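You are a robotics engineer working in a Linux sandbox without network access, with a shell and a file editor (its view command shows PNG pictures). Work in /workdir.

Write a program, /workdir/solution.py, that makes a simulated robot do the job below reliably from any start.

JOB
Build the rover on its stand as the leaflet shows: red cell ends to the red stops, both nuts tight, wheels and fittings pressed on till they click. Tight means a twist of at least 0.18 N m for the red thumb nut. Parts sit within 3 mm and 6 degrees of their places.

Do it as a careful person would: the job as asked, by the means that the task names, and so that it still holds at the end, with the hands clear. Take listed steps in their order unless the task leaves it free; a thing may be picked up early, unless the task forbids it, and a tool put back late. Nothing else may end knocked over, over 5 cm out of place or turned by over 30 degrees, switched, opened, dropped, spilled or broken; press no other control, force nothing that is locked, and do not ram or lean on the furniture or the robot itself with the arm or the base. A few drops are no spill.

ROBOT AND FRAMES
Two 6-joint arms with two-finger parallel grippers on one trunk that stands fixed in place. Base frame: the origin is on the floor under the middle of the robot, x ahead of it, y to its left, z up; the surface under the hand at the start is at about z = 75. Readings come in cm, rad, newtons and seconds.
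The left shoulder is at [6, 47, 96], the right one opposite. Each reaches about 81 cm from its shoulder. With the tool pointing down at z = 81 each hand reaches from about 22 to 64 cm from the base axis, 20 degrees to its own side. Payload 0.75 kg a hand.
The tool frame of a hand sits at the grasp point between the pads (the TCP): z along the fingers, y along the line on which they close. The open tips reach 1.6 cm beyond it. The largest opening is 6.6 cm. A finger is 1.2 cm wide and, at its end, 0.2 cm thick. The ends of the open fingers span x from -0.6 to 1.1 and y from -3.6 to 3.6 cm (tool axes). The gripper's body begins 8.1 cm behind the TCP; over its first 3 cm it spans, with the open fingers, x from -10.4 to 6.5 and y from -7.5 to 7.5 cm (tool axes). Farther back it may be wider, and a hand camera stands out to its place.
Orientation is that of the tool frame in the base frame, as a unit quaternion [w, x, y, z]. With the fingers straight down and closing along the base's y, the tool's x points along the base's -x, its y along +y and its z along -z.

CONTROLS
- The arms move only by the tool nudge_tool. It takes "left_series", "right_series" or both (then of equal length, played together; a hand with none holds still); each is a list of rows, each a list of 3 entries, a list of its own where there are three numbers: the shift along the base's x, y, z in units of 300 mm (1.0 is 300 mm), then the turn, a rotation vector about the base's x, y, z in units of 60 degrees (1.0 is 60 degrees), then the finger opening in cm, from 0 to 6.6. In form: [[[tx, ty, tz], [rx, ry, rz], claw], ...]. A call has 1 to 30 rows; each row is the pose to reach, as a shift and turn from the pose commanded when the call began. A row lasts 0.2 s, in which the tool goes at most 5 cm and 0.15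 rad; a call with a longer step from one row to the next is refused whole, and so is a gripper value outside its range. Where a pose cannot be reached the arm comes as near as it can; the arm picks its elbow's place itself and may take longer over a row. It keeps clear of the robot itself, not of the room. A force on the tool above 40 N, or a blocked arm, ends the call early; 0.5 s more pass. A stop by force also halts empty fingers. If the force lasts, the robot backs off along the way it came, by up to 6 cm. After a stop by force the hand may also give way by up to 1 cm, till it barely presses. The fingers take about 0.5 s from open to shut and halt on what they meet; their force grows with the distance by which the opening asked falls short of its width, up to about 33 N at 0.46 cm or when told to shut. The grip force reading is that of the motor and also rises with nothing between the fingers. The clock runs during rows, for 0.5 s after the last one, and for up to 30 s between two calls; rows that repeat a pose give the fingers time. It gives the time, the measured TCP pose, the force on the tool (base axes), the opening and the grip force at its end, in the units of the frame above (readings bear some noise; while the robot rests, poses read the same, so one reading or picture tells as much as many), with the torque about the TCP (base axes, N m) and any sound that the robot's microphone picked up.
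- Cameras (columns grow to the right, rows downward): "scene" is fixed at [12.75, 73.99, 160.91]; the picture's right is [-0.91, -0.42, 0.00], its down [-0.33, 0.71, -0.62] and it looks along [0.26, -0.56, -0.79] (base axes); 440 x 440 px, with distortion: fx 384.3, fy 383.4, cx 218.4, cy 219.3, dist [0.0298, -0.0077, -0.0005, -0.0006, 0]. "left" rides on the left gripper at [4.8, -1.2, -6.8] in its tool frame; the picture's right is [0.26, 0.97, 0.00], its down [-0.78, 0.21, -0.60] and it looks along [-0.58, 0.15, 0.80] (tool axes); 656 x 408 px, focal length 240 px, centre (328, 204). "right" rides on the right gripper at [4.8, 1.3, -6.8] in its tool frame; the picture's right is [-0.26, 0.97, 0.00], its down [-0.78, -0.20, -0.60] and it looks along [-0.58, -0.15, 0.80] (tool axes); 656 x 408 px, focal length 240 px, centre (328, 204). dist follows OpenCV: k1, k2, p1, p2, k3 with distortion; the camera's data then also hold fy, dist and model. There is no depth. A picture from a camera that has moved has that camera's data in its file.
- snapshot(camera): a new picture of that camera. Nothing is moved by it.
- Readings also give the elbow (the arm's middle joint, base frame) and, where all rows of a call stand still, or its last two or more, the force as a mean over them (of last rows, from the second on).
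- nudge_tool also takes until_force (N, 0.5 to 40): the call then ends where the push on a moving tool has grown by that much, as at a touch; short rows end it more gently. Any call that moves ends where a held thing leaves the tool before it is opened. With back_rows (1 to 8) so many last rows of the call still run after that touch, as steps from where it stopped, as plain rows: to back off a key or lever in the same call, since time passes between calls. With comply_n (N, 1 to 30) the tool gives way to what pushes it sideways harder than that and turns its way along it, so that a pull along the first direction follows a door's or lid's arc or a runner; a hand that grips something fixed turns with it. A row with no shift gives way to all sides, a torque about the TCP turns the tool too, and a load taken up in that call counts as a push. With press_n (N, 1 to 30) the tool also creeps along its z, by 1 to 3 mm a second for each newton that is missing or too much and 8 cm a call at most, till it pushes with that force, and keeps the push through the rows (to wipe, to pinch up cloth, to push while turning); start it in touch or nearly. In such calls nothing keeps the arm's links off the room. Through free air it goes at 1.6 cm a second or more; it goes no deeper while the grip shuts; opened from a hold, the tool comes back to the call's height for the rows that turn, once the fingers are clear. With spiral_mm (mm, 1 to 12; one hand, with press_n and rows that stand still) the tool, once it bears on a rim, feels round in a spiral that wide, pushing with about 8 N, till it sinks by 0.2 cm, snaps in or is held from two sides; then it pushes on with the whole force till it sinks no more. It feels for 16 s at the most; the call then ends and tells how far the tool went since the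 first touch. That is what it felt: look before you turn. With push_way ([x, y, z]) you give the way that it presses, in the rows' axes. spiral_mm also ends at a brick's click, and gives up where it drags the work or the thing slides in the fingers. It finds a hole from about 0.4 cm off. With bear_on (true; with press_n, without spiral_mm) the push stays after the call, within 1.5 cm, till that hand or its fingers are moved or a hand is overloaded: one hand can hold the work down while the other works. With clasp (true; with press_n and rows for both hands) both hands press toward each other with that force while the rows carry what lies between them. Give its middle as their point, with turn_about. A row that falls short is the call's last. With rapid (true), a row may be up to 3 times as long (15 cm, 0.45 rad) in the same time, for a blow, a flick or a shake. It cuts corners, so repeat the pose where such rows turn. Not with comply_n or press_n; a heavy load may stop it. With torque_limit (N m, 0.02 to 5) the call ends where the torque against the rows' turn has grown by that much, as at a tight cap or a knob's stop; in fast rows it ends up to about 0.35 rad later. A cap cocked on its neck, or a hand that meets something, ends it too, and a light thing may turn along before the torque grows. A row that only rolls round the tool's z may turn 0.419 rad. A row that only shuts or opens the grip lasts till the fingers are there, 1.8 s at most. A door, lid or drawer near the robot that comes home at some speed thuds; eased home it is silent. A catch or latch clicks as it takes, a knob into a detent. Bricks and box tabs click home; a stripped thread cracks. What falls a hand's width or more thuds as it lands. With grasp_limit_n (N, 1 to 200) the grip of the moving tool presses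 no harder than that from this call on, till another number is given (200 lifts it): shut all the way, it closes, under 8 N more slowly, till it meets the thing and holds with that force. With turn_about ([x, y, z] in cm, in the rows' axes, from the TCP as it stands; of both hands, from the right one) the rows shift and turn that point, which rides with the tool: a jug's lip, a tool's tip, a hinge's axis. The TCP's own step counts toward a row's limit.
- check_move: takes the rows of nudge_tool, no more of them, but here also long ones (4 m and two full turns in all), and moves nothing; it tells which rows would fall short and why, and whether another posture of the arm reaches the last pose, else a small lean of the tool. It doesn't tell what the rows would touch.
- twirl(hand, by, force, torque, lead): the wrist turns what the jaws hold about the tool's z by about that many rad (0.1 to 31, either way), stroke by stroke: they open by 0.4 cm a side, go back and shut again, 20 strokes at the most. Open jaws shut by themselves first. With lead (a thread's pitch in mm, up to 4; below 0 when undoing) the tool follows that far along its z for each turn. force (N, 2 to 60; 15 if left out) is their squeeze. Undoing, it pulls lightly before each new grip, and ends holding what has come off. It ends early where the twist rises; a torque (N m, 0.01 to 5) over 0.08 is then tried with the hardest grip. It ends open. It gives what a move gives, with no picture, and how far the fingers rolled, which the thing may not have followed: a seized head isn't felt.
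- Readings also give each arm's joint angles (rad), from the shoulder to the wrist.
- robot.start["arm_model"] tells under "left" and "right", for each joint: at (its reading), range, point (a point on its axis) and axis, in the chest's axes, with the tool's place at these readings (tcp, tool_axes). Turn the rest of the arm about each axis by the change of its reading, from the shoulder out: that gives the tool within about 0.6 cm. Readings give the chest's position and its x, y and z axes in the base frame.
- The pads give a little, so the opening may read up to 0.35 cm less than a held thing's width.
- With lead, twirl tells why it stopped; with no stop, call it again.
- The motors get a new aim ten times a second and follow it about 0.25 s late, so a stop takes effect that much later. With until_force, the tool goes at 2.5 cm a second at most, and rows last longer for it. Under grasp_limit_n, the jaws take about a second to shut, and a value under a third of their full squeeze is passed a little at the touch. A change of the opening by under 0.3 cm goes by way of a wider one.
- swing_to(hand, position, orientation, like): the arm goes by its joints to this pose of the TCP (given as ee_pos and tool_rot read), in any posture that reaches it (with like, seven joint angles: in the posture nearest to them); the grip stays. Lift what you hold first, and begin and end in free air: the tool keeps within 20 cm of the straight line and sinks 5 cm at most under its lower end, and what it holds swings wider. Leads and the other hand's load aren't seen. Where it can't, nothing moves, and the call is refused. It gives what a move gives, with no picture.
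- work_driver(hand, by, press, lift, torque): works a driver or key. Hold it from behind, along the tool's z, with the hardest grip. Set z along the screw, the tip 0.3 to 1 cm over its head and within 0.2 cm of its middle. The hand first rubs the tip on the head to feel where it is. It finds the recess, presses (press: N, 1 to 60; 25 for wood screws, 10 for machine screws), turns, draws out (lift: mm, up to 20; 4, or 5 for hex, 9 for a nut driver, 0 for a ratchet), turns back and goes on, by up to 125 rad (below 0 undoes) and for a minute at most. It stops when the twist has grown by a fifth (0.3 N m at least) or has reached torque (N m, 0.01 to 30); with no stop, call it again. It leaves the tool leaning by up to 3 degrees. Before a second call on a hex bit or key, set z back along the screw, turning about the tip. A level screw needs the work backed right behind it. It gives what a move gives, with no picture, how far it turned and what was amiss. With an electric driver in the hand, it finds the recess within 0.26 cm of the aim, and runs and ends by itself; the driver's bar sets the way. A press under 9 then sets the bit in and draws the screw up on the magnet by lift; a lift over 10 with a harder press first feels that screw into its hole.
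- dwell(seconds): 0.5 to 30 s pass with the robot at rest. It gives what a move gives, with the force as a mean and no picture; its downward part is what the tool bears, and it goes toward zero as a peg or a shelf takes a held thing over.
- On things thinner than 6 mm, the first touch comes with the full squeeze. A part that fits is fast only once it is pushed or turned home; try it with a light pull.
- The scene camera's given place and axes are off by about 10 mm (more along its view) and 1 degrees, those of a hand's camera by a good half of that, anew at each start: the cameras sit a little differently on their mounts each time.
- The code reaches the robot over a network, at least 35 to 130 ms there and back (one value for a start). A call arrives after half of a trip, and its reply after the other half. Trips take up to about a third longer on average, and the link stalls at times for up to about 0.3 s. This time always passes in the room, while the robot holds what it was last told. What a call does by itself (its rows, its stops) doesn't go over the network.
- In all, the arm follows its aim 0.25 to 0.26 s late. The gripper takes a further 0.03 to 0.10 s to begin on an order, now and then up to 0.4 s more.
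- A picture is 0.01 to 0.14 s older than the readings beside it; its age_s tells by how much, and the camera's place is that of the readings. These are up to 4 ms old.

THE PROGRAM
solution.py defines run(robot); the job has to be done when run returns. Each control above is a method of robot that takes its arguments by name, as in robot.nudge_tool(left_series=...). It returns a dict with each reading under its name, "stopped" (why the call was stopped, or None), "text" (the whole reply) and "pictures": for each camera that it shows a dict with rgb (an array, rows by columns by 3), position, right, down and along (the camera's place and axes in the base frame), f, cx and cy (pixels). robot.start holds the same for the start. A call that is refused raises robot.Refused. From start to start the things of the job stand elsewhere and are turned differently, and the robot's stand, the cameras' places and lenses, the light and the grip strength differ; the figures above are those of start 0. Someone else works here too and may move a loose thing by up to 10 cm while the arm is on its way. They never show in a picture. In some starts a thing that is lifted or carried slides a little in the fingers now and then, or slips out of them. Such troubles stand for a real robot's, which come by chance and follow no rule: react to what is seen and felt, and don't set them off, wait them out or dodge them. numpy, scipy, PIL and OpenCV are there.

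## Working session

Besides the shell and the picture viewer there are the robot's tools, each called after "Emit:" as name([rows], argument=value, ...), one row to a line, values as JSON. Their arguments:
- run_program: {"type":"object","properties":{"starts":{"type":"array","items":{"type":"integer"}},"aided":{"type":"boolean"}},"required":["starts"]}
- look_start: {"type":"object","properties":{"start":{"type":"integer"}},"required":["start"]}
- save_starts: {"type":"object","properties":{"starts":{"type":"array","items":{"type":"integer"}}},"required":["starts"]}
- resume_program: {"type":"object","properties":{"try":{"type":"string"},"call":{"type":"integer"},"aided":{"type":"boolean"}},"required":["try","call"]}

Start 0 reads:
time_s: 0.0
left_ee_pos: [26.06, 12.61, 107.24]
left_tool_rot: [-0.005, 0.001, 1.0, 0.009]
left_contact_force: [1.3, 0.0, 0.2]
left_torque: [0.0, 0.02, 0.0]
left_finger_gap: 6.61
left_grasp_force: 0.1
left_joint angles: [1.042, 0.148, 0.0, 1.342, 0.0, 1.672, 1.038]
left_elbow: [11.02, 38.17, 124.62]
right_ee_pos: [36.37, -20.49, 104.05]
right_tool_rot: [-0.008, -0.002, 1.0, -0.007]
right_contact_force: [-0.7, 0.1, 0.5]
right_torque: [0.01, 0.01, -0.01]
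right_finger_gap: 6.59
right_grasp_force: 0.1
right_joint angles: [0.717, 0.162, 0.0, 1.428, 0.0, 1.573, 0.712]
right_elbow: [13.7, -40.08, 124.89]
chest position: [0.01, -0.01, 96.0]
chest axes: [[1.0, 0.0, 0.0], [0.0, 1.0, 0.0], [0.0, 0.0, 1.0]]
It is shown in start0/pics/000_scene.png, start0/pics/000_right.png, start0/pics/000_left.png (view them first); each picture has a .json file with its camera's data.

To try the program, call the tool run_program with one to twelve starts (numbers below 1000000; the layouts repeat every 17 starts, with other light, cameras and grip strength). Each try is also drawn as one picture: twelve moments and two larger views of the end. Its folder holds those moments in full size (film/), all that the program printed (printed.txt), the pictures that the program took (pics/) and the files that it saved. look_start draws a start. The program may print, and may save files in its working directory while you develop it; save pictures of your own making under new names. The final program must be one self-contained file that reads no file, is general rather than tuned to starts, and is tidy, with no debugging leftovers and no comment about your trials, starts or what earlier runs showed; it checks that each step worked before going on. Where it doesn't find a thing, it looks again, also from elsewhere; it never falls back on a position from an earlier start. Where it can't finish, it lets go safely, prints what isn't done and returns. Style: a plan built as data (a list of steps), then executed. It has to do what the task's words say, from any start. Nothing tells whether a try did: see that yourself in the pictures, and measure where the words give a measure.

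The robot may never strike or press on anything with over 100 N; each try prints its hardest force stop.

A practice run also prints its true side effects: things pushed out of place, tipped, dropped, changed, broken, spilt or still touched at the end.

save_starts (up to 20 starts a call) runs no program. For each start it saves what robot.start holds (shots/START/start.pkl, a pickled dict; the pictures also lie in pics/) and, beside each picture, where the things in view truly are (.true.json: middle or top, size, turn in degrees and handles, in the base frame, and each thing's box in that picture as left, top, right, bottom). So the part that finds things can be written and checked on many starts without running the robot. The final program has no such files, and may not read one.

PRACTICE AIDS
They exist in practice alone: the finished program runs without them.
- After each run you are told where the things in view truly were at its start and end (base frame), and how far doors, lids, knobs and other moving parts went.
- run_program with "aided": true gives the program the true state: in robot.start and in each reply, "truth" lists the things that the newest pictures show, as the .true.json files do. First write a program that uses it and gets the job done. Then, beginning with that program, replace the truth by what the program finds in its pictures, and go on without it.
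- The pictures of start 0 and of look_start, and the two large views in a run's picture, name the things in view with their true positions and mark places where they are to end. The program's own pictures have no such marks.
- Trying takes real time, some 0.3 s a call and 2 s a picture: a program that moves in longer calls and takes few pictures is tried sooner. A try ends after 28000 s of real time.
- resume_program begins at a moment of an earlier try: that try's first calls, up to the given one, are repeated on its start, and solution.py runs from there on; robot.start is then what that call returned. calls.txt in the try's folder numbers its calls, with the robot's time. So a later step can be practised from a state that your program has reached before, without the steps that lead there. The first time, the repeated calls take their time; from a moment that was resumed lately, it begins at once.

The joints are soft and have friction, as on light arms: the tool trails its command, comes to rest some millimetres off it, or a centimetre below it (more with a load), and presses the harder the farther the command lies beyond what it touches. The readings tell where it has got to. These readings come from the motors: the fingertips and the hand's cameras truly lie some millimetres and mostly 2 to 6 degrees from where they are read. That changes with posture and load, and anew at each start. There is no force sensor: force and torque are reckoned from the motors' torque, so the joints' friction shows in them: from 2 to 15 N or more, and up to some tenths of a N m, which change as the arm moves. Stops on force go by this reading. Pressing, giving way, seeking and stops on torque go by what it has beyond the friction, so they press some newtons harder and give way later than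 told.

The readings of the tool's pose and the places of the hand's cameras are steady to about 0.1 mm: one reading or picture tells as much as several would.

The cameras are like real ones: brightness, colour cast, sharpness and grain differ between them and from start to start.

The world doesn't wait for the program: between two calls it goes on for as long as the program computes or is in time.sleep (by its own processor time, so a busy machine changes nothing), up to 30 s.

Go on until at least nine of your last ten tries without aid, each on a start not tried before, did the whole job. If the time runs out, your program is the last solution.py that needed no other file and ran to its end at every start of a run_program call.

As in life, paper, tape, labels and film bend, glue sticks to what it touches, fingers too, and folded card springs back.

```bash
cd /workdir; ls -laR . | head -50; cat start0/pics/*.json; nproc; free -g; python3 -V
```

```text
.:
total 16
drwxr-xr-x  4 agent agent 4096 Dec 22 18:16 .
drwxr-xr-x 22 root  root  4096 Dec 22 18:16 ..
drwxr-xr-x  2 agent agent 4096 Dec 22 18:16 pics
drwxr-xr-x  3 agent agent 4096 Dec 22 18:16 start0

./pics:
total 8
drwxr-xr-x 2 agent agent 4096 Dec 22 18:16 .
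drwxr-xr-x 4 agent agent 4096 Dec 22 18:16 ..

./start0:
total 12
drwxr-xr-x 3 agent agent 4096 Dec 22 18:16 .
drwxr-xr-x 4 agent agent 4096 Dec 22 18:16 ..
drwxr-xr-x 2 agent agent 4096 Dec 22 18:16 pics

./start0/pics:
total 1020
drwxr-xr-x 2 agent agent   4096 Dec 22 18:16 .
drwxr-xr-x 3 agent agent   4096 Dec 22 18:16 ..
-rw-r--r-- 1 agent agent    194 Jan  1  1970 000_left.json
-rw-r--r-- 1 agent agent 357981 Jan  1  1970 000_left.png
-rw-r--r-- 1 agent agent    195 Jan  1  1970 000_right.json
-rw-r--r-- 1 agent agent 361069 Jan  1  1970 000_right.png
-rw-r--r-- 1 agent agent    277 Jan  1  1970 000_scene.json
-rw-r--r-- 1 agent agent 295020 Jan  1  1970 000_scene.png
{"position": [21.35, 11.31, 113.93], "right": [-0.255, 0.9667, 0.0206], "down": [0.7818, 0.1936, 0.5927], "along": [0.569, 0.1673, -0.8052], "f": 240.2, "cx": 328.0, "cy": 204.0, "age_s": 0.046}{"position": [31.67, -19.08, 110.8], "right": [0.2503, 0.9681, -0.0167], "down": [0.7863, -0.1931, 0.5869], "along": [0.5649, -0.16, -0.8095], "f": 240.2, "cx": 328.0, "cy": 204.0, "age_s": 0.05}{"position": [12.75, 73.99, 160.91], "right": [-0.9063, -0.4225, 0.0], "down": [-0.3328, 0.7138, -0.6162], "along": [0.2604, -0.5585, -0.7876], "f": 384.3, "cx": 218.4, "cy": 219.3, "fy": 383.4, "dist": [0.0298, -0.0077, -0.0005, -0.0006, 0], "model": "radial", "age_s": 0.105}2
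               total        used        free      shared  buff/cache   available
Mem:               3           0           3           0           0           3
Swap:              0           0           0
Python 3.13.15
```

View /workdir/start0/pics/000_scene.png

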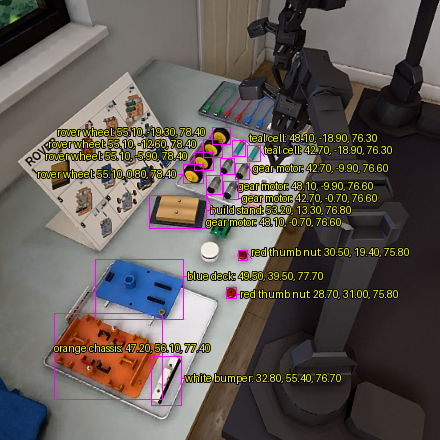

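View /workdir/start0/pics/000_right.png

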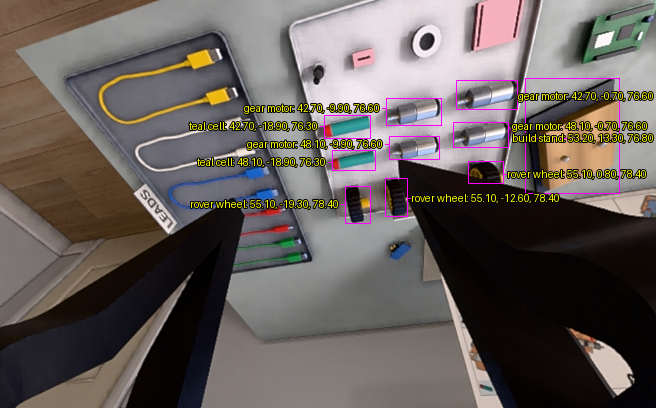

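View /workdir/start0/pics/000_left.png

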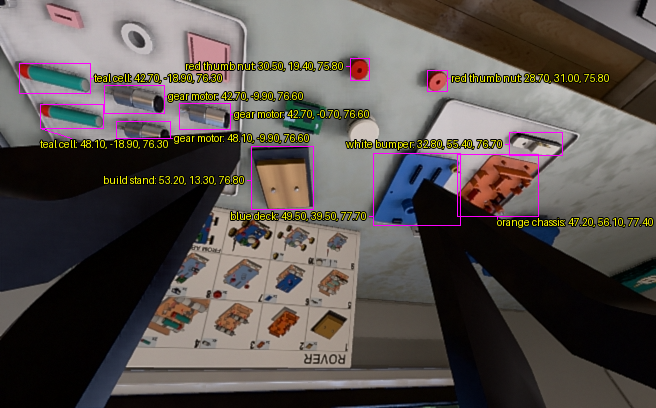

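Emit:
save_starts(starts=[0,1,2,3,4,5,6,7,8,9,10,11,12,13,14,15,16])

```text
shots/0: start.pkl, pics/000_scene.true.json, pics/000_right.true.json, pics/000_left.true.json
shots/1: start.pkl, pics/000_scene.true.json, pics/000_right.true.json, pics/000_left.true.json
shots/2: start.pkl, pics/000_scene.true.json, pics/000_right.true.json, pics/000_left.true.json
shots/3: start.pkl, pics/000_scene.true.json, pics/000_right.true.json, pics/000_left.true.json
shots/4: start.pkl, pics/000_scene.true.json, pics/000_right.true.json, pics/000_left.true.json
shots/5: start.pkl, pics/000_scene.true.json, pics/000_right.true.json, pics/000_left.true.json
shots/6: start.pkl, pics/000_scene.true.json, pics/000_right.true.json, pics/000_left.true.json
shots/7: start.pkl, pics/000_scene.true.json, pics/000_right.true.json, pics/000_left.true.json
shots/8: start.pkl, pics/000_scene.true.json, pics/000_right.true.json, pics/000_left.true.json
shots/9: start.pkl, pics/000_scene.true.json, pics/000_right.true.json, pics/000_left.true.json
shots/10: start.pkl, pics/000_scene.true.json, pics/000_right.true.json, pics/000_left.true.json
shots/11: start.pkl, pics/000_scene.true.json, pics/000_right.true.json, pics/000_left.true.json
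shots/12: start.pkl, pics/000_scene.true.json, pics/000_right.true.json, pics/000_left.true.json
shots/13: start.pkl, pics/000_scene.true.json, pics/000_right.true.json, pics/000_left.true.json
shots/14: start.pkl, pics/000_scene.true.json, pics/000_right.true.json, pics/000_left.true.json
shots/15: start.pkl, pics/000_scene.true.json, pics/000_right.true.json, pics/000_left.true.json
shots/16: start.pkl, pics/000_scene.true.json, pics/000_right.true.json, pics/000_left.true.json
```

```bash
cd /workdir; ls -R shots/0; cat shots/0/pics/000_scene.true.json; echo; python3 -c "
import pickle,pprint
s=pickle.load(open('shots/0/start.pkl','rb'))
for k,v in s.items():
    if k=='pictures':
        for c,p in v.items(): print(c,{a:(b if a!='rgb' else b.shape) for a,b in p.items()})
    else: print(k); pprint.pprint(v)
"; pip list 2>/dev/null
```

```text
shots/0:
pics
start.pkl

shots/0/pics:
000_left.json
000_left.png
000_left.true.json
000_right.json
000_right.png
000_right.true.json
000_scene.json
000_scene.png
000_scene.true.json
{"time_s": 0.0, "things": [{"name": "build stand", "centre": [53.2, 13.3, 76.8], "size": [10.0, 15.0, 3.6], "yaw": -72.0, "tilt": 0, "foot_top_z": [75.0, 78.6], "box": [149, 195, 206, 228]}, {"name": "orange chassis", "centre": [47.2, 56.1, 77.4], "size": [11.6, 20.9, 4.0], "yaw": -87.0, "tilt": 0, "foot_top_z": [75.4, 79.4], "box": [54, 313, 162, 399]}, {"name": "blue deck", "centre": [49.5, 39.5, 77.7], "size": [11.2, 19.0, 3.0], "yaw": 96.0, "tilt": 0, "foot_top_z": [76.2, 79.2], "box": [95, 259, 183, 319]}, {"name": "gear motor", "centre": [48.1, -0.7, 76.6], "size": [2.5, 2.5, 6.8], "yaw": -173.0, "tilt": 90, "foot_top_z": [75.4, 77.9], "box": [206, 175, 222, 194]}, {"name": "gear motor", "centre": [48.1, -9.9, 76.6], "size": [2.5, 2.5, 6.8],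 "yaw": -173.0, "tilt": 90, "foot_top_z": [75.4, 77.9], "box": [220, 158, 234, 174]}, {"name": "gear motor", "centre": [42.7, -0.7, 76.6], "size": [2.5, 2.5, 6.8], "yaw": -173.0, "tilt": 90, "foot_top_z": [75.4, 77.9], "box": [223, 181, 238, 199]}, {"name": "gear motor", "centre": [42.7, -9.9, 76.6], "size": [2.5, 2.5, 6.8], "yaw": -173.0, "tilt": 90, "foot_top_z": [75.4, 77.9], "box": [235, 163, 249, 179]}, {"name": "teal cell", "centre": [48.1, -18.9, 76.3], "size": [1.8, 1.8, 6.5], "yaw": -161.0, "tilt": 90, "foot_top_z": [75.4, 77.2], "box": [232, 140, 245, 156]}, {"name": "teal cell", "centre": [42.7, -18.9, 76.3], "size": [1.8, 1.8, 6.5], "yaw": -161.0, "tilt": 90, "foot_top_z": [75.4, 77.2], "box": [247, 145, 260, 161]}, {"name": "rover wheel", "centre": [55.1, 0.8, 78.4], "size": [5.9, 5.9, 3.4], "yaw": -104.0, "tilt": 90, "foot_top_z": [75.4, 81.3], "box": [183, 164, 203, 183]}, {"name": "rover wheel", "centre": [55.1, -5.9, 78.4], "size": [5.9, 5.9, 3.4], "yaw": -104.0, "tilt": 90, "foot_top_z": [75.4, 81.3], "box": [194, 152, 213, 170]}, {"name": "rover wheel", "centre": [55.1, -12.6, 78.4], "size": [5.9, 5.9, 3.4], "yaw": -104.0, "tilt": 90, "foot_top_z": [75.4, 81.3], "box": [203, 139, 222, 157]}, {"name": "rover wheel", "centre": [55.1, -19.3, 78.4], "size": [5.9, 5.9, 3.4], "yaw": -104.0, "tilt": 90, "foot_top_z": [75.4, 81.3], "box": [212, 127, 230, 144]}, {"name": "red thumb nut", "centre": [28.7, 31.0, 75.8], "size": [2.6, 2.6, 1.6], "yaw": 156.0, "tilt": 0, "foot_top_z": [75.0, 76.6], "box": [226, 287, 236, 298]}, {"name": "red thumb nut", "centre": [30.5, 19.4, 75.8], "size": [2.6, 2.6, 1.6], "yaw": 34.0, "tilt": 0, "foot_top_z": [75.0, 76.6], "box": [238, 250, 247, 260]}, {"name": "white bumper", "centre": [32.8, 55.4, 76.7], "size": [9.6, 2.2, 2.7],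 "yaw": -87.0, "tilt": 0, "foot_top_z": [75.4, 78.1], "box": [151, 356, 181, 405]}]}
stopped
None
text
('time_s: 0.0\n'
 'left_ee_pos: [26.06, 12.61, 107.24]\n'
 'left_tool_rot: [-0.005, 0.001, 1.0, 0.009]\n'
 'left_contact_force: [1.3, 0.0, 0.2]\n'
 'left_torque: [0.0, 0.02, 0.0]\n'
 'left_finger_gap: 6.61\n'
 'left_grasp_force: 0.1\n'
 'left_joint angles: [1.042, 0.148, 0.0, 1.342, 0.0, 1.672, 1.038]\n'
 'left_elbow: [11.02, 38.17, 124.62]\n'
 'right_ee_pos: [36.37, -20.49, 104.05]\n'
 'right_tool_rot: [-0.008, -0.002, 1.0, -0.007]\n'
 'right_contact_force: [-0.7, 0.1, 0.5]\n'
 'right_torque: [0.01, 0.01, -0.01]\n'
 'right_finger_gap: 6.59\n'
 'right_grasp_force: 0.1\n'
 'right_joint angles: [0.717, 0.162, 0.0, 1.428, 0.0, 1.573, 0.712]\n'
 'right_elbow: [13.7, -40.08, 124.89]\n'
 'chest position: [0.01, -0.01, 96.0]\n'
 'chest axes: [[1.0, 0.0, 0.0], [0.0, 1.0, 0.0], [0.0, 0.0, 1.0]]')
time_s
0.0
left_ee_pos
[26.06, 12.61, 107.24]
left_tool_rot
[-0.005, 0.001, 1.0, 0.009]
left_contact_force
[1.3, 0.0, 0.2]
left_torque
[0.0, 0.02, 0.0]
left_finger_gap
6.61
left_grasp_force
0.1
left_joint angles
[1.042, 0.148, 0.0, 1.342, 0.0, 1.672, 1.038]
left_elbow
[11.02, 38.17, 124.62]
right_ee_pos
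[36.37, -20.49, 104.05]
right_tool_rot
[-0.008, -0.002, 1.0, -0.007]
right_contact_force
[-0.7, 0.1, 0.5]
right_torque
[0.01, 0.01, -0.01]
right_finger_gap
6.59
right_grasp_force
0.1
right_joint angles
[0.717, 0.162, 0.0, 1.428, 0.0, 1.573, 0.712]
right_elbow
[13.7, -40.08, 124.89]
chest position
[0.01, -0.01, 96.0]
chest axes
[[1.0, 0.0, 0.0], [0.0, 1.0, 0.0], [0.0, 0.0, 1.0]]
scene {'position': array([ 12.75,  73.99, 160.91]), 'right': array([-0.9063, -0.4225,  0.    ]), 'down': array([-0.3328,  0.7138, -0.6162]), 'along': array([ 0.2604, -0.5585, -0.7876]), 'f': 384.3, 'cx': 218.4, 'cy': 219.3, 'fy': 383.4, 'dist': array([ 0.0298, -0.0077, -0.0005, -0.0006,  0.    ]), 'model': 'radial', 'age_s': 0.105, 'rgb': (440, 440, 3)}
right {'position': array([ 31.67, -19.08, 110.8 ]), 'right': array([ 0.2503,  0.9681, -0.0167]), 'down': array([ 0.7863, -0.1931,  0.5869]), 'along': array([ 0.5649, -0.16  , -0.8095]), 'f': 240.2, 'cx': 328.0, 'cy': 204.0, 'age_s': 0.05, 'rgb': (408, 656, 3)}
left {'position': array([ 21.35,  11.31, 113.93]), 'right': array([-0.255 ,  0.9667,  0.0206]), 'down': array([0.7818, 0.1936, 0.5927]), 'along': array([ 0.569 ,  0.1673, -0.8052]), 'f': 240.2, 'cx': 328.0, 'cy': 204.0, 'age_s': 0.046, 'rgb': (408, 656, 3)}
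arm_model
{'left': {'at': [1.04214, 0.14783, 0.0, 1.34251, 0.00087, 1.67185, 1.03917],
          'axis': [[0.0, 0.0, -1.0],
                   [0.8635, 0.5043, 0.0],
                   [0.0, 0.0, 0.0],
                   [0.8635, 0.5043, 0.0],
                   [-0.5027, 0.8607, -0.0804],
                   [0.8635, 0.5043, -0.0008],
                   [0.0111, -0.0174, 0.9998]],
          'point': [[6.0, 47.0, -4.8],
                    [6.0, 47.0, 0.0],
                    [6.0, 47.0, 0.0],
                    [11.2, 38.1, 28.8],
                    [21.25, 20.88, 30.4],
                    [26.28, 12.28, 31.21],
                    [26.16, 12.46, 20.73]],
          'range': [[-3.05433, 3.05433],
                    [-1.81514, 1.22173],
                    [0.0, 0.0],
                    [0.03491, 3.10669],
                    [-3.05433, 3.05433],
                    [-1.8326, 2.19911],
                    [-3.05433, 3.05433]],
          'slides': [False, False, False, False, False, False, False],
          'tcp': [26.07, 12.62, 11.24],
          'tool_axes': [[-0.9999, 0.0022, 0.0103],
                        [0.0024, 0.9998, 0.0174],
                        [-0.0103, 0.0174, -0.9998]]},
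 'right': {'at': [0.71785, 0.16319, 0.0, 1.42855, 0.0, 1.57202, 0.71262],
           'axis': [[0.0, 0.0, 1.0],
                    [-0.6577, 0.7533, 0.0],
                    [0.0, 0.0, 0.0],
                    [-0.6577, 0.7533, 0.0],
                    [0.7531, 0.6576, -0.0209],
                    [-0.6577, 0.7533, 0.0001],
                    [-0.0168, -0.0145, -0.9998]],
           'point': [[6.0, -47.0, -4.81],
                     [6.0, -47.0, 0.0],
                     [6.0, -47.0, 0.0],
                     [14.1, -39.93, 28.63],
                     [29.16, -26.78, 28.22],
                     [36.69, -20.2, 28.01],
                     [36.51, -20.35, 17.54]],
           'range': [[-3.05433, 3.05433],
                     [-1.81514, 1.22173],
                     [0.0, 0.0],
                     [0.03491, 3.10669],
                     [-3.05433, 3.05433],
                     [-1.8326, 2.19911],
                     [-3.05433, 3.05433]],
           'slides': [False, False, False, False, False, False, False],
           'tcp': [36.36, -20.49, 8.04],
           'tool_axes': [[-0.9999, -0.0043, 0.016],
                         [-0.0045, 0.9999, -0.0144],
                         [-0.016, -0.0145, -0.9998]]}}
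```

```bash
cd /workdir; python3 -c "
import json,glob
for s in range(17):
    t=json.load(open(f'shots/{s}/pics/000_scene.true.json'))
    print('---',s)
    for x in t['things']:
        print('  ',x['name'],x['centre'],x['size'],x['yaw'],x['tilt'],x['foot_top_z'],[k for k in x if k not in ('name','centre','size','yaw','tilt','foot_top_z','box')])
" | head -330
python3 -c "
import cv2,numpy as np,scipy;print(cv2.__version__,np.__version__,scipy.__version__)
ims=[cv2.imread(f'shots/{s}/pics/000_scene.png') for s in range(17)]
ims+= [np.zeros_like(ims[0])]
cv2.imwrite('sc_a.png',np.vstack([np.hstack(ims[i*3:i*3+3]) for i in range(3)]))
cv2.imwrite('sc_b.png',np.vstack([np.hstack(ims[9+i*3:9+i*3+3]) for i in range(3)]))
"; which gcc g++ cc; python3 -c "import mujoco"; python3 -c "import matplotlib"; python3 -c "import numba";python3 -c "import sklearn"; python3 -c "import torch"
```

```text
--- 0
   build stand [53.2, 13.3, 76.8] [10.0, 15.0, 3.6] -72.0 0 [75.0, 78.6] []
   orange chassis [47.2, 56.1, 77.4] [11.6, 20.9, 4.0] -87.0 0 [75.4, 79.4] []
   blue deck [49.5, 39.5, 77.7] [11.2, 19.0, 3.0] 96.0 0 [76.2, 79.2] []
   gear motor [48.1, -0.7, 76.6] [2.5, 2.5, 6.8] -173.0 90 [75.4, 77.9] []
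   gear motor [48.1, -9.9, 76.6] [2.5, 2.5, 6.8] -173.0 90 [75.4, 77.9] []
   gear motor [42.7, -0.7, 76.6] [2.5, 2.5, 6.8] -173.0 90 [75.4, 77.9] []
   gear motor [42.7, -9.9, 76.6] [2.5, 2.5, 6.8] -173.0 90 [75.4, 77.9] []
   teal cell [48.1, -18.9, 76.3] [1.8, 1.8, 6.5] -161.0 90 [75.4, 77.2] []
   teal cell [42.7, -18.9, 76.3] [1.8, 1.8, 6.5] -161.0 90 [75.4, 77.2] []
   rover wheel [55.1, 0.8, 78.4] [5.9, 5.9, 3.4] -104.0 90 [75.4, 81.3] []
   rover wheel [55.1, -5.9, 78.4] [5.9, 5.9, 3.4] -104.0 90 [75.4, 81.3] []
   rover wheel [55.1, -12.6, 78.4] [5.9, 5.9, 3.4] -104.0 90 [75.4, 81.3] []
   rover wheel [55.1, -19.3, 78.4] [5.9, 5.9, 3.4] -104.0 90 [75.4, 81.3] []
   red thumb nut [28.7, 31.0, 75.8] [2.6, 2.6, 1.6] 156.0 0 [75.0, 76.6] []
   red thumb nut [30.5, 19.4, 75.8] [2.6, 2.6, 1.6] 34.0 0 [75.0, 76.6] []
   white bumper [32.8, 55.4, 76.7] [9.6, 2.2, 2.7] -87.0 0 [75.4, 78.1] []
--- 1
   build stand [54.9, 25.7, 76.8] [10.0, 15.0, 3.6] 94.0 0 [75.0, 78.6] []
   orange chassis [52.8, 69.8, 77.4] [11.6, 20.9, 4.0] -91.0 0 [75.4, 79.4] []
   blue deck [53.4, 56.0, 77.7] [11.2, 19.0, 3.0] -91.0 0 [76.2, 79.2] []
   gear motor [53.1, 9.3, 76.6] [2.5, 2.5, 6.8] -173.0 90 [75.4, 77.9] []
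   gear motor [53.1, 0.1, 76.6] [2.5, 2.5, 6.8] -173.0 90 [75.4, 77.9] []
   gear motor [47.7, 9.3, 76.6] [2.5, 2.5, 6.8] -173.0 90 [75.4, 77.9] []
   gear motor [47.7, 0.1, 76.6] [2.5, 2.5, 6.8] -173.0 90 [75.4, 77.9] []
   teal cell [53.1, -8.9, 76.3] [1.8, 1.8, 6.5] -161.0 90 [75.4, 77.2] []
   teal cell [47.7, -8.9, 76.3] [1.8, 1.8, 6.5] -161.0 90 [75.4, 77.2] []
   rover wheel [60.1, 10.8, 78.4] [5.9, 5.9, 3.4] -104.0 90 [75.4, 81.3] []
   rover wheel [60.1, 4.1, 78.4] [5.9, 5.9, 3.4] -104.0 90 [75.4, 81.3] []
   rover wheel [60.1, -2.6, 78.4] [5.9, 5.9, 3.4] -104.0 90 [75.4, 81.3] []
   rover wheel [60.1, -9.3, 78.4] [5.9, 5.9, 3.4] -104.0 90 [75.4, 81.3] []
   red thumb nut [52.8, 43.2, 75.8] [2.6, 2.6, 1.6] 157.0 0 [75.0, 76.6] []
   red thumb nut [48.2, 37.3, 75.8] [2.6, 2.6, 1.6] 66.0 0 [75.0, 76.6] []
   white bumper [48.2, 79.5, 76.4] [9.6, 2.2, 2.7] -18.0 0 [75.0, 77.7] []
--- 2
   build stand [47.5, 20.0, 76.8] [10.0, 15.0, 3.6] -90.0 0 [75.0, 78.6] []
   orange chassis [47.4, 56.3, 77.4] [11.6, 20.9, 4.0] -90.0 0 [75.4, 79.4] []
   blue deck [50.6, 37.6, 77.7] [11.2, 19.0, 3.0] -158.0 0 [76.2, 79.2] []
   gear motor [48.1, -0.7, 76.6] [2.5, 2.5, 6.8] -172.0 90 [75.4, 77.9] []
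   gear motor [48.1, -9.9, 76.6] [2.5, 2.5, 6.8] -172.0 90 [75.4, 77.9] []
   gear motor [42.7, -0.7, 76.6] [2.5, 2.5, 6.8] -172.0 90 [75.4, 77.9] []
   gear motor [42.7, -9.9, 76.6] [2.5, 2.5, 6.8] -172.0 90 [75.4, 77.9] []
   teal cell [48.1, -18.9, 76.3] [1.8, 1.8, 6.5] -160.0 90 [75.4, 77.2] []
   teal cell [42.7, -18.9, 76.3] [1.8, 1.8, 6.5] -160.0 90 [75.4, 77.2] []
   rover wheel [55.1, 0.8, 78.4] [5.9, 5.9, 3.4] -103.0 90 [75.4, 81.3] []
   rover wheel [55.1, -5.9, 78.4] [5.9, 5.9, 3.4] -103.0 90 [75.4, 81.3] []
   rover wheel [55.1, -12.6, 78.4] [5.9, 5.9, 3.4] -103.0 90 [75.4, 81.3] []
   rover wheel [55.1, -19.3, 78.4] [5.9, 5.9, 3.4] -103.0 90 [75.4, 81.3] []
   red thumb nut [28.1, 31.3, 75.8] [2.6, 2.6, 1.6] -119.0 0 [75.0, 76.6] []
   red thumb nut [34.9, 13.8, 75.8] [2.6, 2.6, 1.6] 72.0 0 [75.0, 76.6] []
   white bumper [32.1, 53.9, 76.7] [9.6, 2.2, 2.7] -105.0 0 [75.4, 78.1] []
--- 3
   build stand [47.5, 15.0, 76.8] [10.0, 15.0, 3.6] -90.0 0 [75.0, 78.6] []
   orange chassis [47.4, 51.3, 77.4] [11.6, 20.9, 4.0] -90.0 0 [75.4, 79.4] []
   blue deck [50.7, 31.1, 77.7] [11.2, 19.0, 3.0] -113.0 0 [76.2, 79.2] []
   gear motor [48.1, -5.7, 76.6] [2.5, 2.5, 6.8] -173.0 90 [75.4, 77.9] []
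   gear motor [48.1, -14.9, 76.6] [2.5, 2.5, 6.8] -173.0 90 [75.4, 77.9] []
   gear motor [42.7, -5.7, 76.6] [2.5, 2.5, 6.8] -173.0 90 [75.4, 77.9] []
   gear motor [42.7, -14.9, 76.6] [2.5, 2.5, 6.8] -173.0 90 [75.4, 77.9] []
   teal cell [48.1, -23.9, 76.3] [1.8, 1.8, 6.5] -161.0 90 [75.4, 77.2] []
   teal cell [42.7, -23.9, 76.3] [1.8, 1.8, 6.5] -161.0 90 [75.4, 77.2] []
   rover wheel [55.1, -4.2, 78.4] [5.9, 5.9, 3.4] -104.0 90 [75.4, 81.3] []
   rover wheel [55.1, -10.9, 78.4] [5.9, 5.9, 3.4] -104.0 90 [75.4, 81.3] []
   rover wheel [55.1, -17.6, 78.4] [5.9, 5.9, 3.4] -104.0 90 [75.4, 81.3] []
   rover wheel [55.1, -24.3, 78.4] [5.9, 5.9, 3.4] -104.0 90 [75.4, 81.3] []
   red thumb nut [29.2, 26.9, 75.8] [2.6, 2.6, 1.6] -142.0 0 [75.0, 76.6] []
   red thumb nut [30.6, 3.6, 75.8] [2.6, 2.6, 1.6] 70.0 0 [75.0, 76.6] []
   white bumper [33.1, 51.3, 76.7] [9.6, 2.2, 2.7] -90.0 0 [75.4, 78.1] []
--- 4
   build stand [45.3, 25.3, 76.8] [10.0, 15.0, 3.6] -138.0 0 [75.0, 78.6] []
   orange chassis [52.3, 56.3, 77.4] [11.6, 20.9, 4.0] -90.0 0 [75.4, 79.4] []
   blue deck [53.3, 42.5, 77.7] [11.2, 19.0, 3.0] -90.0 0 [76.2, 79.2] []
   gear motor [53.1, -0.7, 76.6] [2.5, 2.5, 6.8] -174.0 90 [75.4, 77.9] []
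   gear motor [53.1, -9.9, 76.6] [2.5, 2.5, 6.8] -174.0 90 [75.4, 77.9] []
   gear motor [47.7, -0.7, 76.6] [2.5, 2.5, 6.8] -174.0 90 [75.4, 77.9] []
   gear motor [47.7, -9.9, 76.6] [2.5, 2.5, 6.8] -174.0 90 [75.4, 77.9] []
   teal cell [53.1, -18.9, 76.3] [1.8, 1.8, 6.5] -162.0 90 [75.4, 77.2] []
   teal cell [47.7, -18.9, 76.3] [1.8, 1.8, 6.5] -162.0 90 [75.4, 77.2] []
   rover wheel [60.1, 0.8, 78.4] [5.9, 5.9, 3.4] -104.0 90 [75.4, 81.3] []
   rover wheel [60.1, -5.9, 78.4] [5.9, 5.9, 3.4] -104.0 90 [75.4, 81.3] []
   rover wheel [60.1, -12.6, 78.4] [5.9, 5.9, 3.4] -104.0 90 [75.4, 81.3] []
   rover wheel [60.1, -19.3, 78.4] [5.9, 5.9, 3.4] -104.0 90 [75.4, 81.3] []
   red thumb nut [30.9, 54.1, 75.8] [2.6, 2.6, 1.6] -34.0 0 [75.0, 76.6] []
   red thumb nut [61.2, 30.1, 75.8] [2.6, 2.6, 1.6] -60.0 0 [75.0, 76.6] []
   white bumper [36.8, 57.1, 76.7] [9.6, 2.2, 2.7] -90.0 0 [75.4, 78.1] []
--- 5
   build stand [51.6, 14.9, 76.8] [10.0, 15.0, 3.6] -77.0 0 [75.0, 78.6] []
   orange chassis [52.3, 56.3, 77.4] [11.6, 20.9, 4.0] -90.0 0 [75.4, 79.4] []
   blue deck [50.6, 37.4, 77.7] [11.2, 19.0, 3.0] 9.0 0 [76.2, 79.2] []
   gear motor [54.5, 0.1, 76.6] [2.5, 2.5, 6.8] -174.0 90 [75.4, 77.9] []
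   gear motor [54.4, -9.1, 76.6] [2.5, 2.5, 6.8] -174.0 90 [75.4, 77.9] []
   gear motor [49.1, 0.2, 76.6] [2.5, 2.5, 6.8] -174.0 90 [75.4, 77.9] []
   gear motor [49.0, -9.0, 76.6] [2.5, 2.5, 6.8] -174.0 90 [75.4, 77.9] []
   teal cell [54.2, -18.1, 76.3] [1.8, 1.8, 6.5] -161.0 90 [75.4, 77.2] []
   teal cell [48.8, -18.0, 76.3] [1.8, 1.8, 6.5] -161.0 90 [75.4, 77.2] []
   rover wheel [61.5, 1.5, 78.4] [5.9, 5.9, 3.4] -104.0 90 [75.4, 81.3] []
   rover wheel [61.4, -5.2, 78.4] [5.9, 5.9, 3.4] -104.0 90 [75.4, 81.3] []
   rover wheel [61.3, -11.9, 78.4] [5.9, 5.9, 3.4] -104.0 90 [75.4, 81.3] []
   rover wheel [61.2, -18.6, 78.4] [5.9, 5.9, 3.4] -104.0 90 [75.4, 81.3] []
   red thumb nut [38.6, 23.3, 75.8] [2.6, 2.6, 1.6] -90.0 0 [75.0, 76.6] []
   red thumb nut [39.4, 9.2, 75.8] [2.6, 2.6, 1.6] -174.0 0 [75.0, 76.6] []
   white bumper [31.7, 58.7, 76.4] [9.6, 2.2, 2.7] 98.0 0 [75.0, 77.7] []
--- 6
   build stand [54.7, 16.4, 76.8] [10.0, 15.0, 3.6] -10.0 0 [75.0, 78.6] []
   orange chassis [47.3, 51.3, 77.4] [11.6, 20.9, 4.0] -90.0 0 [75.4, 79.4] []
   blue deck [48.3, 37.5, 77.7] [11.2, 19.0, 3.0] -90.0 0 [76.2, 79.2] []
   gear motor [48.1, -5.7, 76.6] [2.5, 2.5, 6.8] -174.0 90 [75.4, 77.9] []
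   gear motor [48.1, -14.9, 76.6] [2.5, 2.5, 6.8] -174.0 90 [75.4, 77.9] []
   gear motor [42.7, -5.7, 76.6] [2.5, 2.5, 6.8] -174.0 90 [75.4, 77.9] []
   gear motor [42.7, -14.9, 76.6] [2.5, 2.5, 6.8] -174.0 90 [75.4, 77.9] []
   teal cell [48.1, -23.9, 76.3] [1.8, 1.8, 6.5] -162.0 90 [75.4, 77.2] []
   teal cell [42.7, -23.9, 76.3] [1.8, 1.8, 6.5] -162.0 90 [75.4, 77.2] []
   rover wheel [55.1, -4.2, 78.4] [5.9, 5.9, 3.4] -104.0 90 [75.4, 81.3] []
   rover wheel [55.1, -10.9, 78.4] [5.9, 5.9, 3.4] -104.0 90 [75.4, 81.3] []
   rover wheel [55.1, -17.6, 78.4] [5.9, 5.9, 3.4] -104.0 90 [75.4, 81.3] []
   rover wheel [55.1, -24.3, 78.4] [5.9, 5.9, 3.4] -104.0 90 [75.4, 81.3] []
   red thumb nut [27.5, 45.4, 75.8] [2.6, 2.6, 1.6] 16.0 0 [75.0, 76.6] []
   red thumb nut [32.2, 16.2, 75.8] [2.6, 2.6, 1.6] -160.0 0 [75.0, 76.6] []
   white bumper [45.3, 62.0, 76.4] [9.6, 2.2, 2.7] 8.0 0 [75.0, 77.7] []
--- 7
   build stand [33.5, 30.8, 76.8] [10.0, 15.0, 3.6] 178.0 0 [75.0, 78.6] []
   orange chassis [47.3, 66.3, 77.4] [11.6, 20.9, 4.0] -90.0 0 [75.4, 79.4] []
   blue deck [47.7, 46.5, 77.7] [11.2, 19.0, 3.0] 98.0 0 [76.2, 79.2] []
   gear motor [48.1, 9.3, 76.6] [2.5, 2.5, 6.8] -174.0 90 [75.4, 77.9] []
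   gear motor [48.1, 0.1, 76.6] [2.5, 2.5, 6.8] -174.0 90 [75.4, 77.9] []
   gear motor [42.7, 9.3, 76.6] [2.5, 2.5, 6.8] -174.0 90 [75.4, 77.9] []
   gear motor [42.7, 0.1, 76.6] [2.5, 2.5, 6.8] -174.0 90 [75.4, 77.9] []
   teal cell [48.1, -8.9, 76.3] [1.8, 1.8, 6.5] -161.0 90 [75.4, 77.2] []
   teal cell [42.7, -8.9, 76.3] [1.8, 1.8, 6.5] -161.0 90 [75.4, 77.2] []
   rover wheel [55.1, 10.8, 78.4] [5.9, 5.9, 3.4] -104.0 90 [75.4, 81.3] []
   rover wheel [55.1, 4.1, 78.4] [5.9, 5.9, 3.4] -104.0 90 [75.4, 81.3] []
   rover wheel [55.1, -2.6, 78.4] [5.9, 5.9, 3.4] -104.0 90 [75.4, 81.3] []
   rover wheel [55.1, -9.3, 78.4] [5.9, 5.9, 3.4] -104.0 90 [75.4, 81.3] []
   red thumb nut [28.1, 75.8, 75.8] [2.6, 2.6, 1.6] -164.0 0 [75.0, 76.6] []
   red thumb nut [27.2, 57.0, 75.8] [2.6, 2.6, 1.6] 170.0 0 [75.0, 76.6] []
   white bumper [35.4, 58.2, 76.7] [9.6, 2.2, 2.7] -166.0 0 [75.4, 78.1] []
--- 8
   build stand [34.0, 31.2, 76.8] [10.0, 15.0, 3.6] 9.0 0 [75.0, 78.6] []
   orange chassis [45.8, 66.7, 77.4] [11.6, 20.9, 4.0] -78.0 0 [75.4, 79.4] []
   blue deck [53.5, 43.3, 77.4] [11.2, 19.0, 3.0] 2.0 5 [75.0, 79.8] []
   gear motor [48.1, 9.3, 76.6] [2.5, 2.5, 6.8] -173.0 90 [75.4, 77.9] []
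   gear motor [48.1, 0.1, 76.6] [2.5, 2.5, 6.8] -173.0 90 [75.4, 77.9] []
   gear motor [42.7, 9.3, 76.6] [2.5, 2.5, 6.8] -173.0 90 [75.4, 77.9] []
   gear motor [42.7, 0.1, 76.6] [2.5, 2.5, 6.8] -173.0 90 [75.4, 77.9] []
   teal cell [48.1, -8.9, 76.3] [1.8, 1.8, 6.5] -159.0 90 [75.4, 77.2] []
   teal cell [42.7, -8.9, 76.3] [1.8, 1.8, 6.5] -159.0 90 [75.4, 77.2] []
   rover wheel [55.1, 10.8, 78.4] [5.9, 5.9, 3.4] -102.0 90 [75.4, 81.3] []
   rover wheel [55.1, 4.1, 78.4] [5.9, 5.9, 3.4] -102.0 90 [75.4, 81.3] []
   rover wheel [55.1, -2.6, 78.4] [5.9, 5.9, 3.4] -102.0 90 [75.4, 81.3] []
   rover wheel [55.1, -9.3, 78.4] [5.9, 5.9, 3.4] -102.0 90 [75.4, 81.3] []
   red thumb nut [30.2, 74.4, 75.8] [2.6, 2.6, 1.6] -86.0 0 [75.0, 76.6] []
   red thumb nut [28.1, 50.0, 75.8] [2.6, 2.6, 1.6] 39.0 0 [75.0, 76.6] []
   white bumper [31.8, 63.7, 76.7] [9.6, 2.2, 2.7] -78.0 0 [75.4, 78.1] []
--- 9
   build stand [52.5, 15.0, 76.8] [10.0, 15.0, 3.6] -90.0 0 [75.0, 78.6] []
   orange chassis [52.3, 51.3, 77.4] [11.6, 20.9, 4.0] -90.0 0 [75.4, 79.4] []
   blue deck [54.6, 33.5, 77.7] [11.2, 19.0, 3.0] -122.0 0 [76.2, 79.2] []
   gear motor [53.1, -5.7, 76.6] [2.5, 2.5, 6.8] -173.0 90 [75.4, 77.9] []
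   gear motor [53.1, -14.9, 76.6] [2.5, 2.5, 6.8] -173.0 90 [75.4, 77.9] []
   gear motor [47.7, -5.7, 76.6] [2.5, 2.5, 6.8] -173.0 90 [75.4, 77.9] []
   gear motor [47.7, -14.9, 76.6] [2.5, 2.5, 6.8] -173.0 90 [75.4, 77.9] []
   teal cell [53.1, -23.9, 76.3] [1.8, 1.8, 6.5] -161.0 90 [75.4, 77.2] []
   teal cell [47.7, -23.9, 76.3] [1.8, 1.8, 6.5] -161.0 90 [75.4, 77.2] []
   rover wheel [60.1, -4.2, 78.4] [5.9, 5.9, 3.4] -104.0 90 [75.4, 81.3] []
   rover wheel [60.1, -10.9, 78.4] [5.9, 5.9, 3.4] -104.0 90 [75.4, 81.3] []
   rover wheel [60.1, -17.6, 78.4] [5.9, 5.9, 3.4] -104.0 90 [75.4, 81.3] []
   rover wheel [60.1, -24.3, 78.4] [5.9, 5.9, 3.4] -104.0 90 [75.4, 81.3] []
   red thumb nut [35.5, 15.1, 75.8] [2.6, 2.6, 1.6] 73.0 0 [75.0, 76.6] []
   red thumb nut [33.0, 56.6, 75.8] [2.6, 2.6, 1.6] -50.0 0 [75.0, 76.6] []
   white bumper [31.9, 41.0, 76.4] [9.6, 2.2, 2.7] 76.0 0 [75.0, 77.7] []
--- 10
   build stand [40.2, 33.0, 76.8] [10.0, 15.0, 3.6] 121.0 0 [75.0, 78.6] []
   orange chassis [47.4, 66.6, 77.4] [11.6, 20.9, 4.0] -90.0 0 [75.4, 79.4] []
   blue deck [47.3, 52.4, 77.7] [11.2, 19.0, 3.0] 85.0 0 [76.2, 79.2] []
   gear motor [49.9, 10.1, 76.6] [2.5, 2.5, 6.8] -178.0 90 [75.4, 77.9] []
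   gear motor [49.2, 1.0, 76.6] [2.5, 2.5, 6.8] -178.0 90 [75.4, 77.9] []
   gear motor [44.6, 10.6, 76.6] [2.5, 2.5, 6.8] -178.0 90 [75.4, 77.9] []
   gear motor [43.8, 1.4, 76.6] [2.5, 2.5, 6.8] -178.0 90 [75.4, 77.9] []
   teal cell [48.4, -8.0, 76.3] [1.8, 1.8, 6.5] -166.0 90 [75.4, 77.2] []
   teal cell [43.1, -7.5, 76.3] [1.8, 1.8, 6.5] -166.0 90 [75.4, 77.2] []
   rover wheel [57.0, 11.0, 78.4] [5.9, 5.9, 3.4] -108.0 90 [75.4, 81.3] []
   rover wheel [56.5, 4.4, 78.4] [5.9, 5.9, 3.4] -108.0 90 [75.4, 81.3] []
   rover wheel [55.9, -2.3, 78.4] [5.9, 5.9, 3.4] -108.0 90 [75.4, 81.3] []
   rover wheel [55.4, -9.0, 78.4] [5.9, 5.9, 3.4] -108.0 90 [75.4, 81.3] []
   red thumb nut [28.0, 36.6, 75.8] [2.6, 2.6, 1.6] -160.0 0 [75.0, 76.6] []
   red thumb nut [60.5, 37.9, 75.8] [2.6, 2.6, 1.6] -76.0 0 [75.0, 76.6] []
   white bumper [26.2, 63.4, 76.4] [9.6, 2.2, 2.7] 96.0 0 [75.0, 77.7] []
--- 11
   build stand [46.5, 39.4, 76.8] [10.0, 15.0, 3.6] -177.0 0 [75.0, 78.6] []
   orange chassis [47.3, 71.3, 77.4] [11.6, 20.9, 4.0] -90.0 0 [75.4, 79.4] []
   blue deck [47.6, 55.4, 77.7] [11.2, 19.0, 3.0] -87.0 0 [76.2, 79.2] []
   gear motor [48.1, 14.3, 76.6] [2.5, 2.5, 6.8] -174.0 90 [75.4, 77.9] []
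   gear motor [48.1, 5.1, 76.6] [2.5, 2.5, 6.8] -174.0 90 [75.4, 77.9] []
   gear motor [42.7, 14.3, 76.6] [2.5, 2.5, 6.8] -174.0 90 [75.4, 77.9] []
   gear motor [42.7, 5.1, 76.6] [2.5, 2.5, 6.8] -174.0 90 [75.4, 77.9] []
   teal cell [48.1, -3.9, 76.3] [1.8, 1.8, 6.5] -160.0 90 [75.4, 77.2] []
   teal cell [42.7, -3.9, 76.3] [1.8, 1.8, 6.5] -160.0 90 [75.4, 77.2] []
   rover wheel [55.1, 15.8, 78.4] [5.9, 5.9, 3.4] -102.0 90 [75.4, 81.3] []
   rover wheel [55.1, 9.1, 78.4] [5.9, 5.9, 3.4] -102.0 90 [75.4, 81.3] []
   rover wheel [55.1, 2.4, 78.4] [5.9, 5.9, 3.4] -102.0 90 [75.4, 81.3] []
   rover wheel [55.1, -4.3, 78.4] [5.9, 5.9, 3.4] -102.0 90 [75.4, 81.3] []
   red thumb nut [37.4, 42.3, 75.8] [2.6, 2.6, 1.6] -81.0 0 [75.0, 76.6] []
   red thumb nut [31.8, 34.7, 75.8] [2.6, 2.6, 1.6] 170.0 0 [75.0, 76.6] []
   white bumper [26.2, 63.2, 76.4] [9.6, 2.2, 2.7] 92.0 0 [75.0, 77.7] []
--- 12
   build stand [53.7, 17.8, 76.8] [10.0, 15.0, 3.6] 70.0 0 [75.0, 78.6] []
   orange chassis [47.6, 52.1, 77.4] [11.6, 20.9, 4.0] -89.0 0 [75.4, 79.4] []
   blue deck [50.0, 36.1, 77.7] [11.2, 19.0, 3.0] -110.0 0 [76.2, 79.2] []
   gear motor [48.1, -5.7, 76.6] [2.5, 2.5, 6.8] -173.0 90 [75.4, 77.9] []
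   gear motor [48.1, -14.9, 76.6] [2.5, 2.5, 6.8] -173.0 90 [75.4, 77.9] []
   gear motor [42.7, -5.7, 76.6] [2.5, 2.5, 6.8] -173.0 90 [75.4, 77.9] []
   gear motor [42.7, -14.9, 76.6] [2.5, 2.5, 6.8] -173.0 90 [75.4, 77.9] []
   teal cell [48.1, -23.9, 76.3] [1.8, 1.8, 6.5] -161.0 90 [75.4, 77.2] []
   teal cell [42.7, -23.9, 76.3] [1.8, 1.8, 6.5] -161.0 90 [75.4, 77.2] []
   rover wheel [55.1, -4.2, 78.4] [5.9, 5.9, 3.4] -104.0 90 [75.4, 81.3] []
   rover wheel [55.1, -10.9, 78.4] [5.9, 5.9, 3.4] -104.0 90 [75.4, 81.3] []
   rover wheel [55.1, -17.6, 78.4] [5.9, 5.9, 3.4] -104.0 90 [75.4, 81.3] []
   rover wheel [55.1, -24.3, 78.4] [5.9, 5.9, 3.4] -104.0 90 [75.4, 81.3] []
   red thumb nut [27.4, 25.4, 75.8] [2.6, 2.6, 1.6] -89.0 0 [75.0, 76.6] []
   red thumb nut [37.1, 24.2, 75.8] [2.6, 2.6, 1.6] 52.0 0 [75.0, 76.6] []
   white bumper [33.3, 51.7, 76.7] [9.6, 2.2, 2.7] -89.0 0 [75.4, 78.1] []
--- 13
   build stand [47.5, 30.0, 76.8] [10.0, 15.0, 3.6] -90.0 0 [75.0, 78.6] []
   orange chassis [45.4, 67.6, 77.4] [11.6, 20.9, 4.0] -80.0 0 [75.4, 79.4] []
   blue deck [48.7, 54.1, 77.7] [11.2, 19.0, 3.0] -80.0 0 [76.2, 79.2] []
   gear motor [48.9, 9.1, 76.6] [2.5, 2.5, 6.8] -145.0 90 [75.4, 77.9] []
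   gear motor [48.9, -0.1, 76.6] [2.5, 2.5, 6.8] -145.0 90 [75.4, 77.9] []
   gear motor [43.5, 9.1, 76.6] [2.5, 2.5, 6.8] -145.0 90 [75.4, 77.9] []
   gear motor [43.5, -0.1, 76.6] [2.5, 2.5, 6.8] -145.0 90 [75.4, 77.9] []
   teal cell [49.0, -9.1, 76.3] [1.8, 1.8, 6.5] -133.0 90 [75.4, 77.2] []
   teal cell [43.6, -9.1, 76.3] [1.8, 1.8, 6.5] -133.0 90 [75.4, 77.2] []
   rover wheel [55.9, 10.7, 78.4] [5.9, 5.9, 3.4] -97.0 90 [75.4, 81.3] []
   rover wheel [55.9, 4.0, 78.4] [5.9, 5.9, 3.4] -97.0 90 [75.4, 81.3] []
   rover wheel [55.9, -2.7, 78.4] [5.9, 5.9, 3.4] -97.0 90 [75.4, 81.3] []
   rover wheel [56.0, -9.4, 78.4] [5.9, 5.9, 3.4] -97.0 90 [75.4, 81.3] []
   red thumb nut [58.5, 40.6, 75.8] [2.6, 2.6, 1.6] 77.0 0 [75.0, 76.6] []
   red thumb nut [33.5, 37.3, 75.8] [2.6, 2.6, 1.6] -75.0 0 [75.0, 76.6] []
   white bumper [31.2, 65.0, 76.7] [9.6, 2.2, 2.7] -80.0 0 [75.4, 78.1] []
--- 14
   build stand [53.1, 28.4, 76.8] [10.0, 15.0, 3.6] -22.0 0 [75.0, 78.6] []
   orange chassis [45.2, 70.4, 77.4] [11.6, 20.9, 4.0] -87.0 0 [75.4, 79.4] []
   blue deck [46.8, 56.7, 77.7] [11.2, 19.0, 3.0] -87.0 0 [76.2, 79.2] []
   gear motor [48.1, 9.3, 76.6] [2.5, 2.5, 6.8] -159.0 90 [75.4, 77.9] []
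   gear motor [48.1, 0.1, 76.6] [2.5, 2.5, 6.8] -159.0 90 [75.4, 77.9] []
   gear motor [42.7, 9.3, 76.6] [2.5, 2.5, 6.8] -159.0 90 [75.4, 77.9] []
   gear motor [42.7, 0.1, 76.6] [2.5, 2.5, 6.8] -159.0 90 [75.4, 77.9] []
   teal cell [48.1, -8.9, 76.3] [1.8, 1.8, 6.5] -145.0 90 [75.4, 77.2] []
   teal cell [42.7, -8.9, 76.3] [1.8, 1.8, 6.5] -145.0 90 [75.4, 77.2] []
   rover wheel [55.1, 10.8, 78.4] [5.9, 5.9, 3.4] -100.0 90 [75.4, 81.3] []
   rover wheel [55.1, 4.1, 78.4] [5.9, 5.9, 3.4] -100.0 90 [75.4, 81.3] []
   rover wheel [55.1, -2.6, 78.4] [5.9, 5.9, 3.4] -100.0 90 [75.4, 81.3] []
   rover wheel [55.1, -9.3, 78.4] [5.9, 5.9, 3.4] -100.0 90 [75.4, 81.3] []
   red thumb nut [55.3, 41.8, 75.8] [2.6, 2.6, 1.6] -33.0 0 [75.0, 76.6] []
   red thumb nut [34.5, 39.5, 75.8] [2.6, 2.6, 1.6] 124.0 0 [75.0, 76.6] []
   white bumper [30.9, 69.7, 76.7] [9.6, 2.2, 2.7] -87.0 0 [75.4, 78.1] []
--- 15
   build stand [47.0, 31.1, 76.8] [10.0, 15.0, 3.6] 180.0 0 [75.0, 78.6] []
   orange chassis [52.4, 66.3, 77.4] [11.6, 20.9, 4.0] -90.0 0 [75.4, 79.4] []
   blue deck [53.3, 52.5, 77.7] [11.2, 19.0, 3.0] -90.0 0 [76.2, 79.2] []
   gear motor [53.1, 9.3, 76.6] [2.5, 2.5, 6.8] -173.0 90 [75.4, 77.9] []
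   gear motor [53.1, 0.1, 76.6] [2.5, 2.5, 6.8] -173.0 90 [75.4, 77.9] []
   gear motor [47.7, 9.3, 76.6] [2.5, 2.5, 6.8] -173.0 90 [75.4, 77.9] []
   gear motor [47.7, 0.1, 76.6] [2.5, 2.5, 6.8] -173.0 90 [75.4, 77.9] []
   teal cell [53.1, -8.9, 76.3] [1.8, 1.8, 6.5] -161.0 90 [75.4, 77.2] []
   teal cell [47.7, -8.9, 76.3] [1.8, 1.8, 6.5] -161.0 90 [75.4, 77.2] []
   rover wheel [60.1, 10.8, 78.4] [5.9, 5.9, 3.4] -104.0 90 [75.4, 81.3] []
   rover wheel [60.1, 4.1, 78.4] [5.9, 5.9, 3.4] -104.0 90 [75.4, 81.3] []
   rover wheel [60.1, -2.6, 78.4] [5.9, 5.9, 3.4] -104.0 90 [75.4, 81.3] []
   rover wheel [60.1, -9.3, 78.4] [5.9, 5.9, 3.4] -104.0 90 [75.4, 81.3] []
   red thumb nut [37.1, 41.5, 75.8] [2.6, 2.6, 1.6] -60.0 0 [75.0, 76.6] []
   red thumb nut [31.4, 64.6, 75.8] [2.6, 2.6, 1.6] -77.0 0 [75.0, 76.6] []
   white bumper [38.0, 66.3, 76.7] [9.6, 2.2, 2.7] -90.0 0 [75.4, 78.1] []
--- 16
   build stand [47.5, 25.0, 76.8] [10.0, 15.0, 3.6] -90.0 0 [75.0, 78.6] []
   orange chassis [47.8, 61.4, 77.4] [11.6, 20.9, 4.0] -89.0 0 [75.4, 79.4] []
   blue deck [52.2, 41.4, 77.7] [11.2, 19.0, 3.0] -102.0 0 [76.2, 79.2] []
   gear motor [48.1, 4.3, 76.6] [2.5, 2.5, 6.8] -172.0 90 [75.4, 77.9] []
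   gear motor [48.1, -4.9, 76.6] [2.5, 2.5, 6.8] -172.0 90 [75.4, 77.9] []
   gear motor [42.7, 4.3, 76.6] [2.5, 2.5, 6.8] -172.0 90 [75.4, 77.9] []
   gear motor [42.7, -4.9, 76.6] [2.5, 2.5, 6.8] -172.0 90 [75.4, 77.9] []
   teal cell [48.1, -13.9, 76.3] [1.8, 1.8, 6.5] -159.0 90 [75.4, 77.2] []
   teal cell [42.7, -13.9, 76.3] [1.8, 1.8, 6.5] -159.0 90 [75.4, 77.2] []
   rover wheel [55.1, 5.8, 78.4] [5.9, 5.9, 3.4] -103.0 90 [75.4, 81.3] []
   rover wheel [55.1, -0.9, 78.4] [5.9, 5.9, 3.4] -103.0 90 [75.4, 81.3] []
   rover wheel [55.1, -7.6, 78.4] [5.9, 5.9, 3.4] -103.0 90 [75.4, 81.3] []
   rover wheel [55.1, -14.3, 78.4] [5.9, 5.9, 3.4] -103.0 90 [75.4, 81.3] []
   red thumb nut [29.8, 69.4, 76.0] [2.6, 2.6, 1.6] -169.0 22 [74.7, 77.3] []
   red thumb nut [34.3, 21.6, 75.8] [2.6, 2.6, 1.6] -130.0 0 [75.0, 76.6] []
   white bumper [33.4, 61.2, 76.7] [9.6, 2.2, 2.7] -89.0 0 [75.4, 78.1] []
4.12.0 2.3.5 1.16.1which: no gcc in (/usr/local/sbin:/usr/local/bin:/usr/sbin:/usr/bin:/sbin:/bin)
which: no g++ in (/usr/local/sbin:/usr/local/bin:/usr/sbin:/usr/bin:/sbin:/bin)
which: no cc in (/usr/local/sbin:/usr/local/bin:/usr/sbin:/usr/bin:/sbin:/bin)
Traceback (most recent call last):
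  File "<string>", line 1, in <module>
    import matplotlib
ModuleNotFoundError: No module named 'matplotlib'
Traceback (most recent call last):
  File "<string>", line 1, in <module>
    import numba
ModuleNotFoundError: No module named 'numba'
Traceback (most recent call last):
  File "<string>", line 1, in <module>
    import sklearn
ModuleNotFoundError: No module named 'sklearn'
Traceback (most recent call last):
  File "<string>", line 1, in <module>
    import torch
ModuleNotFoundError: No module named 'torch'
```

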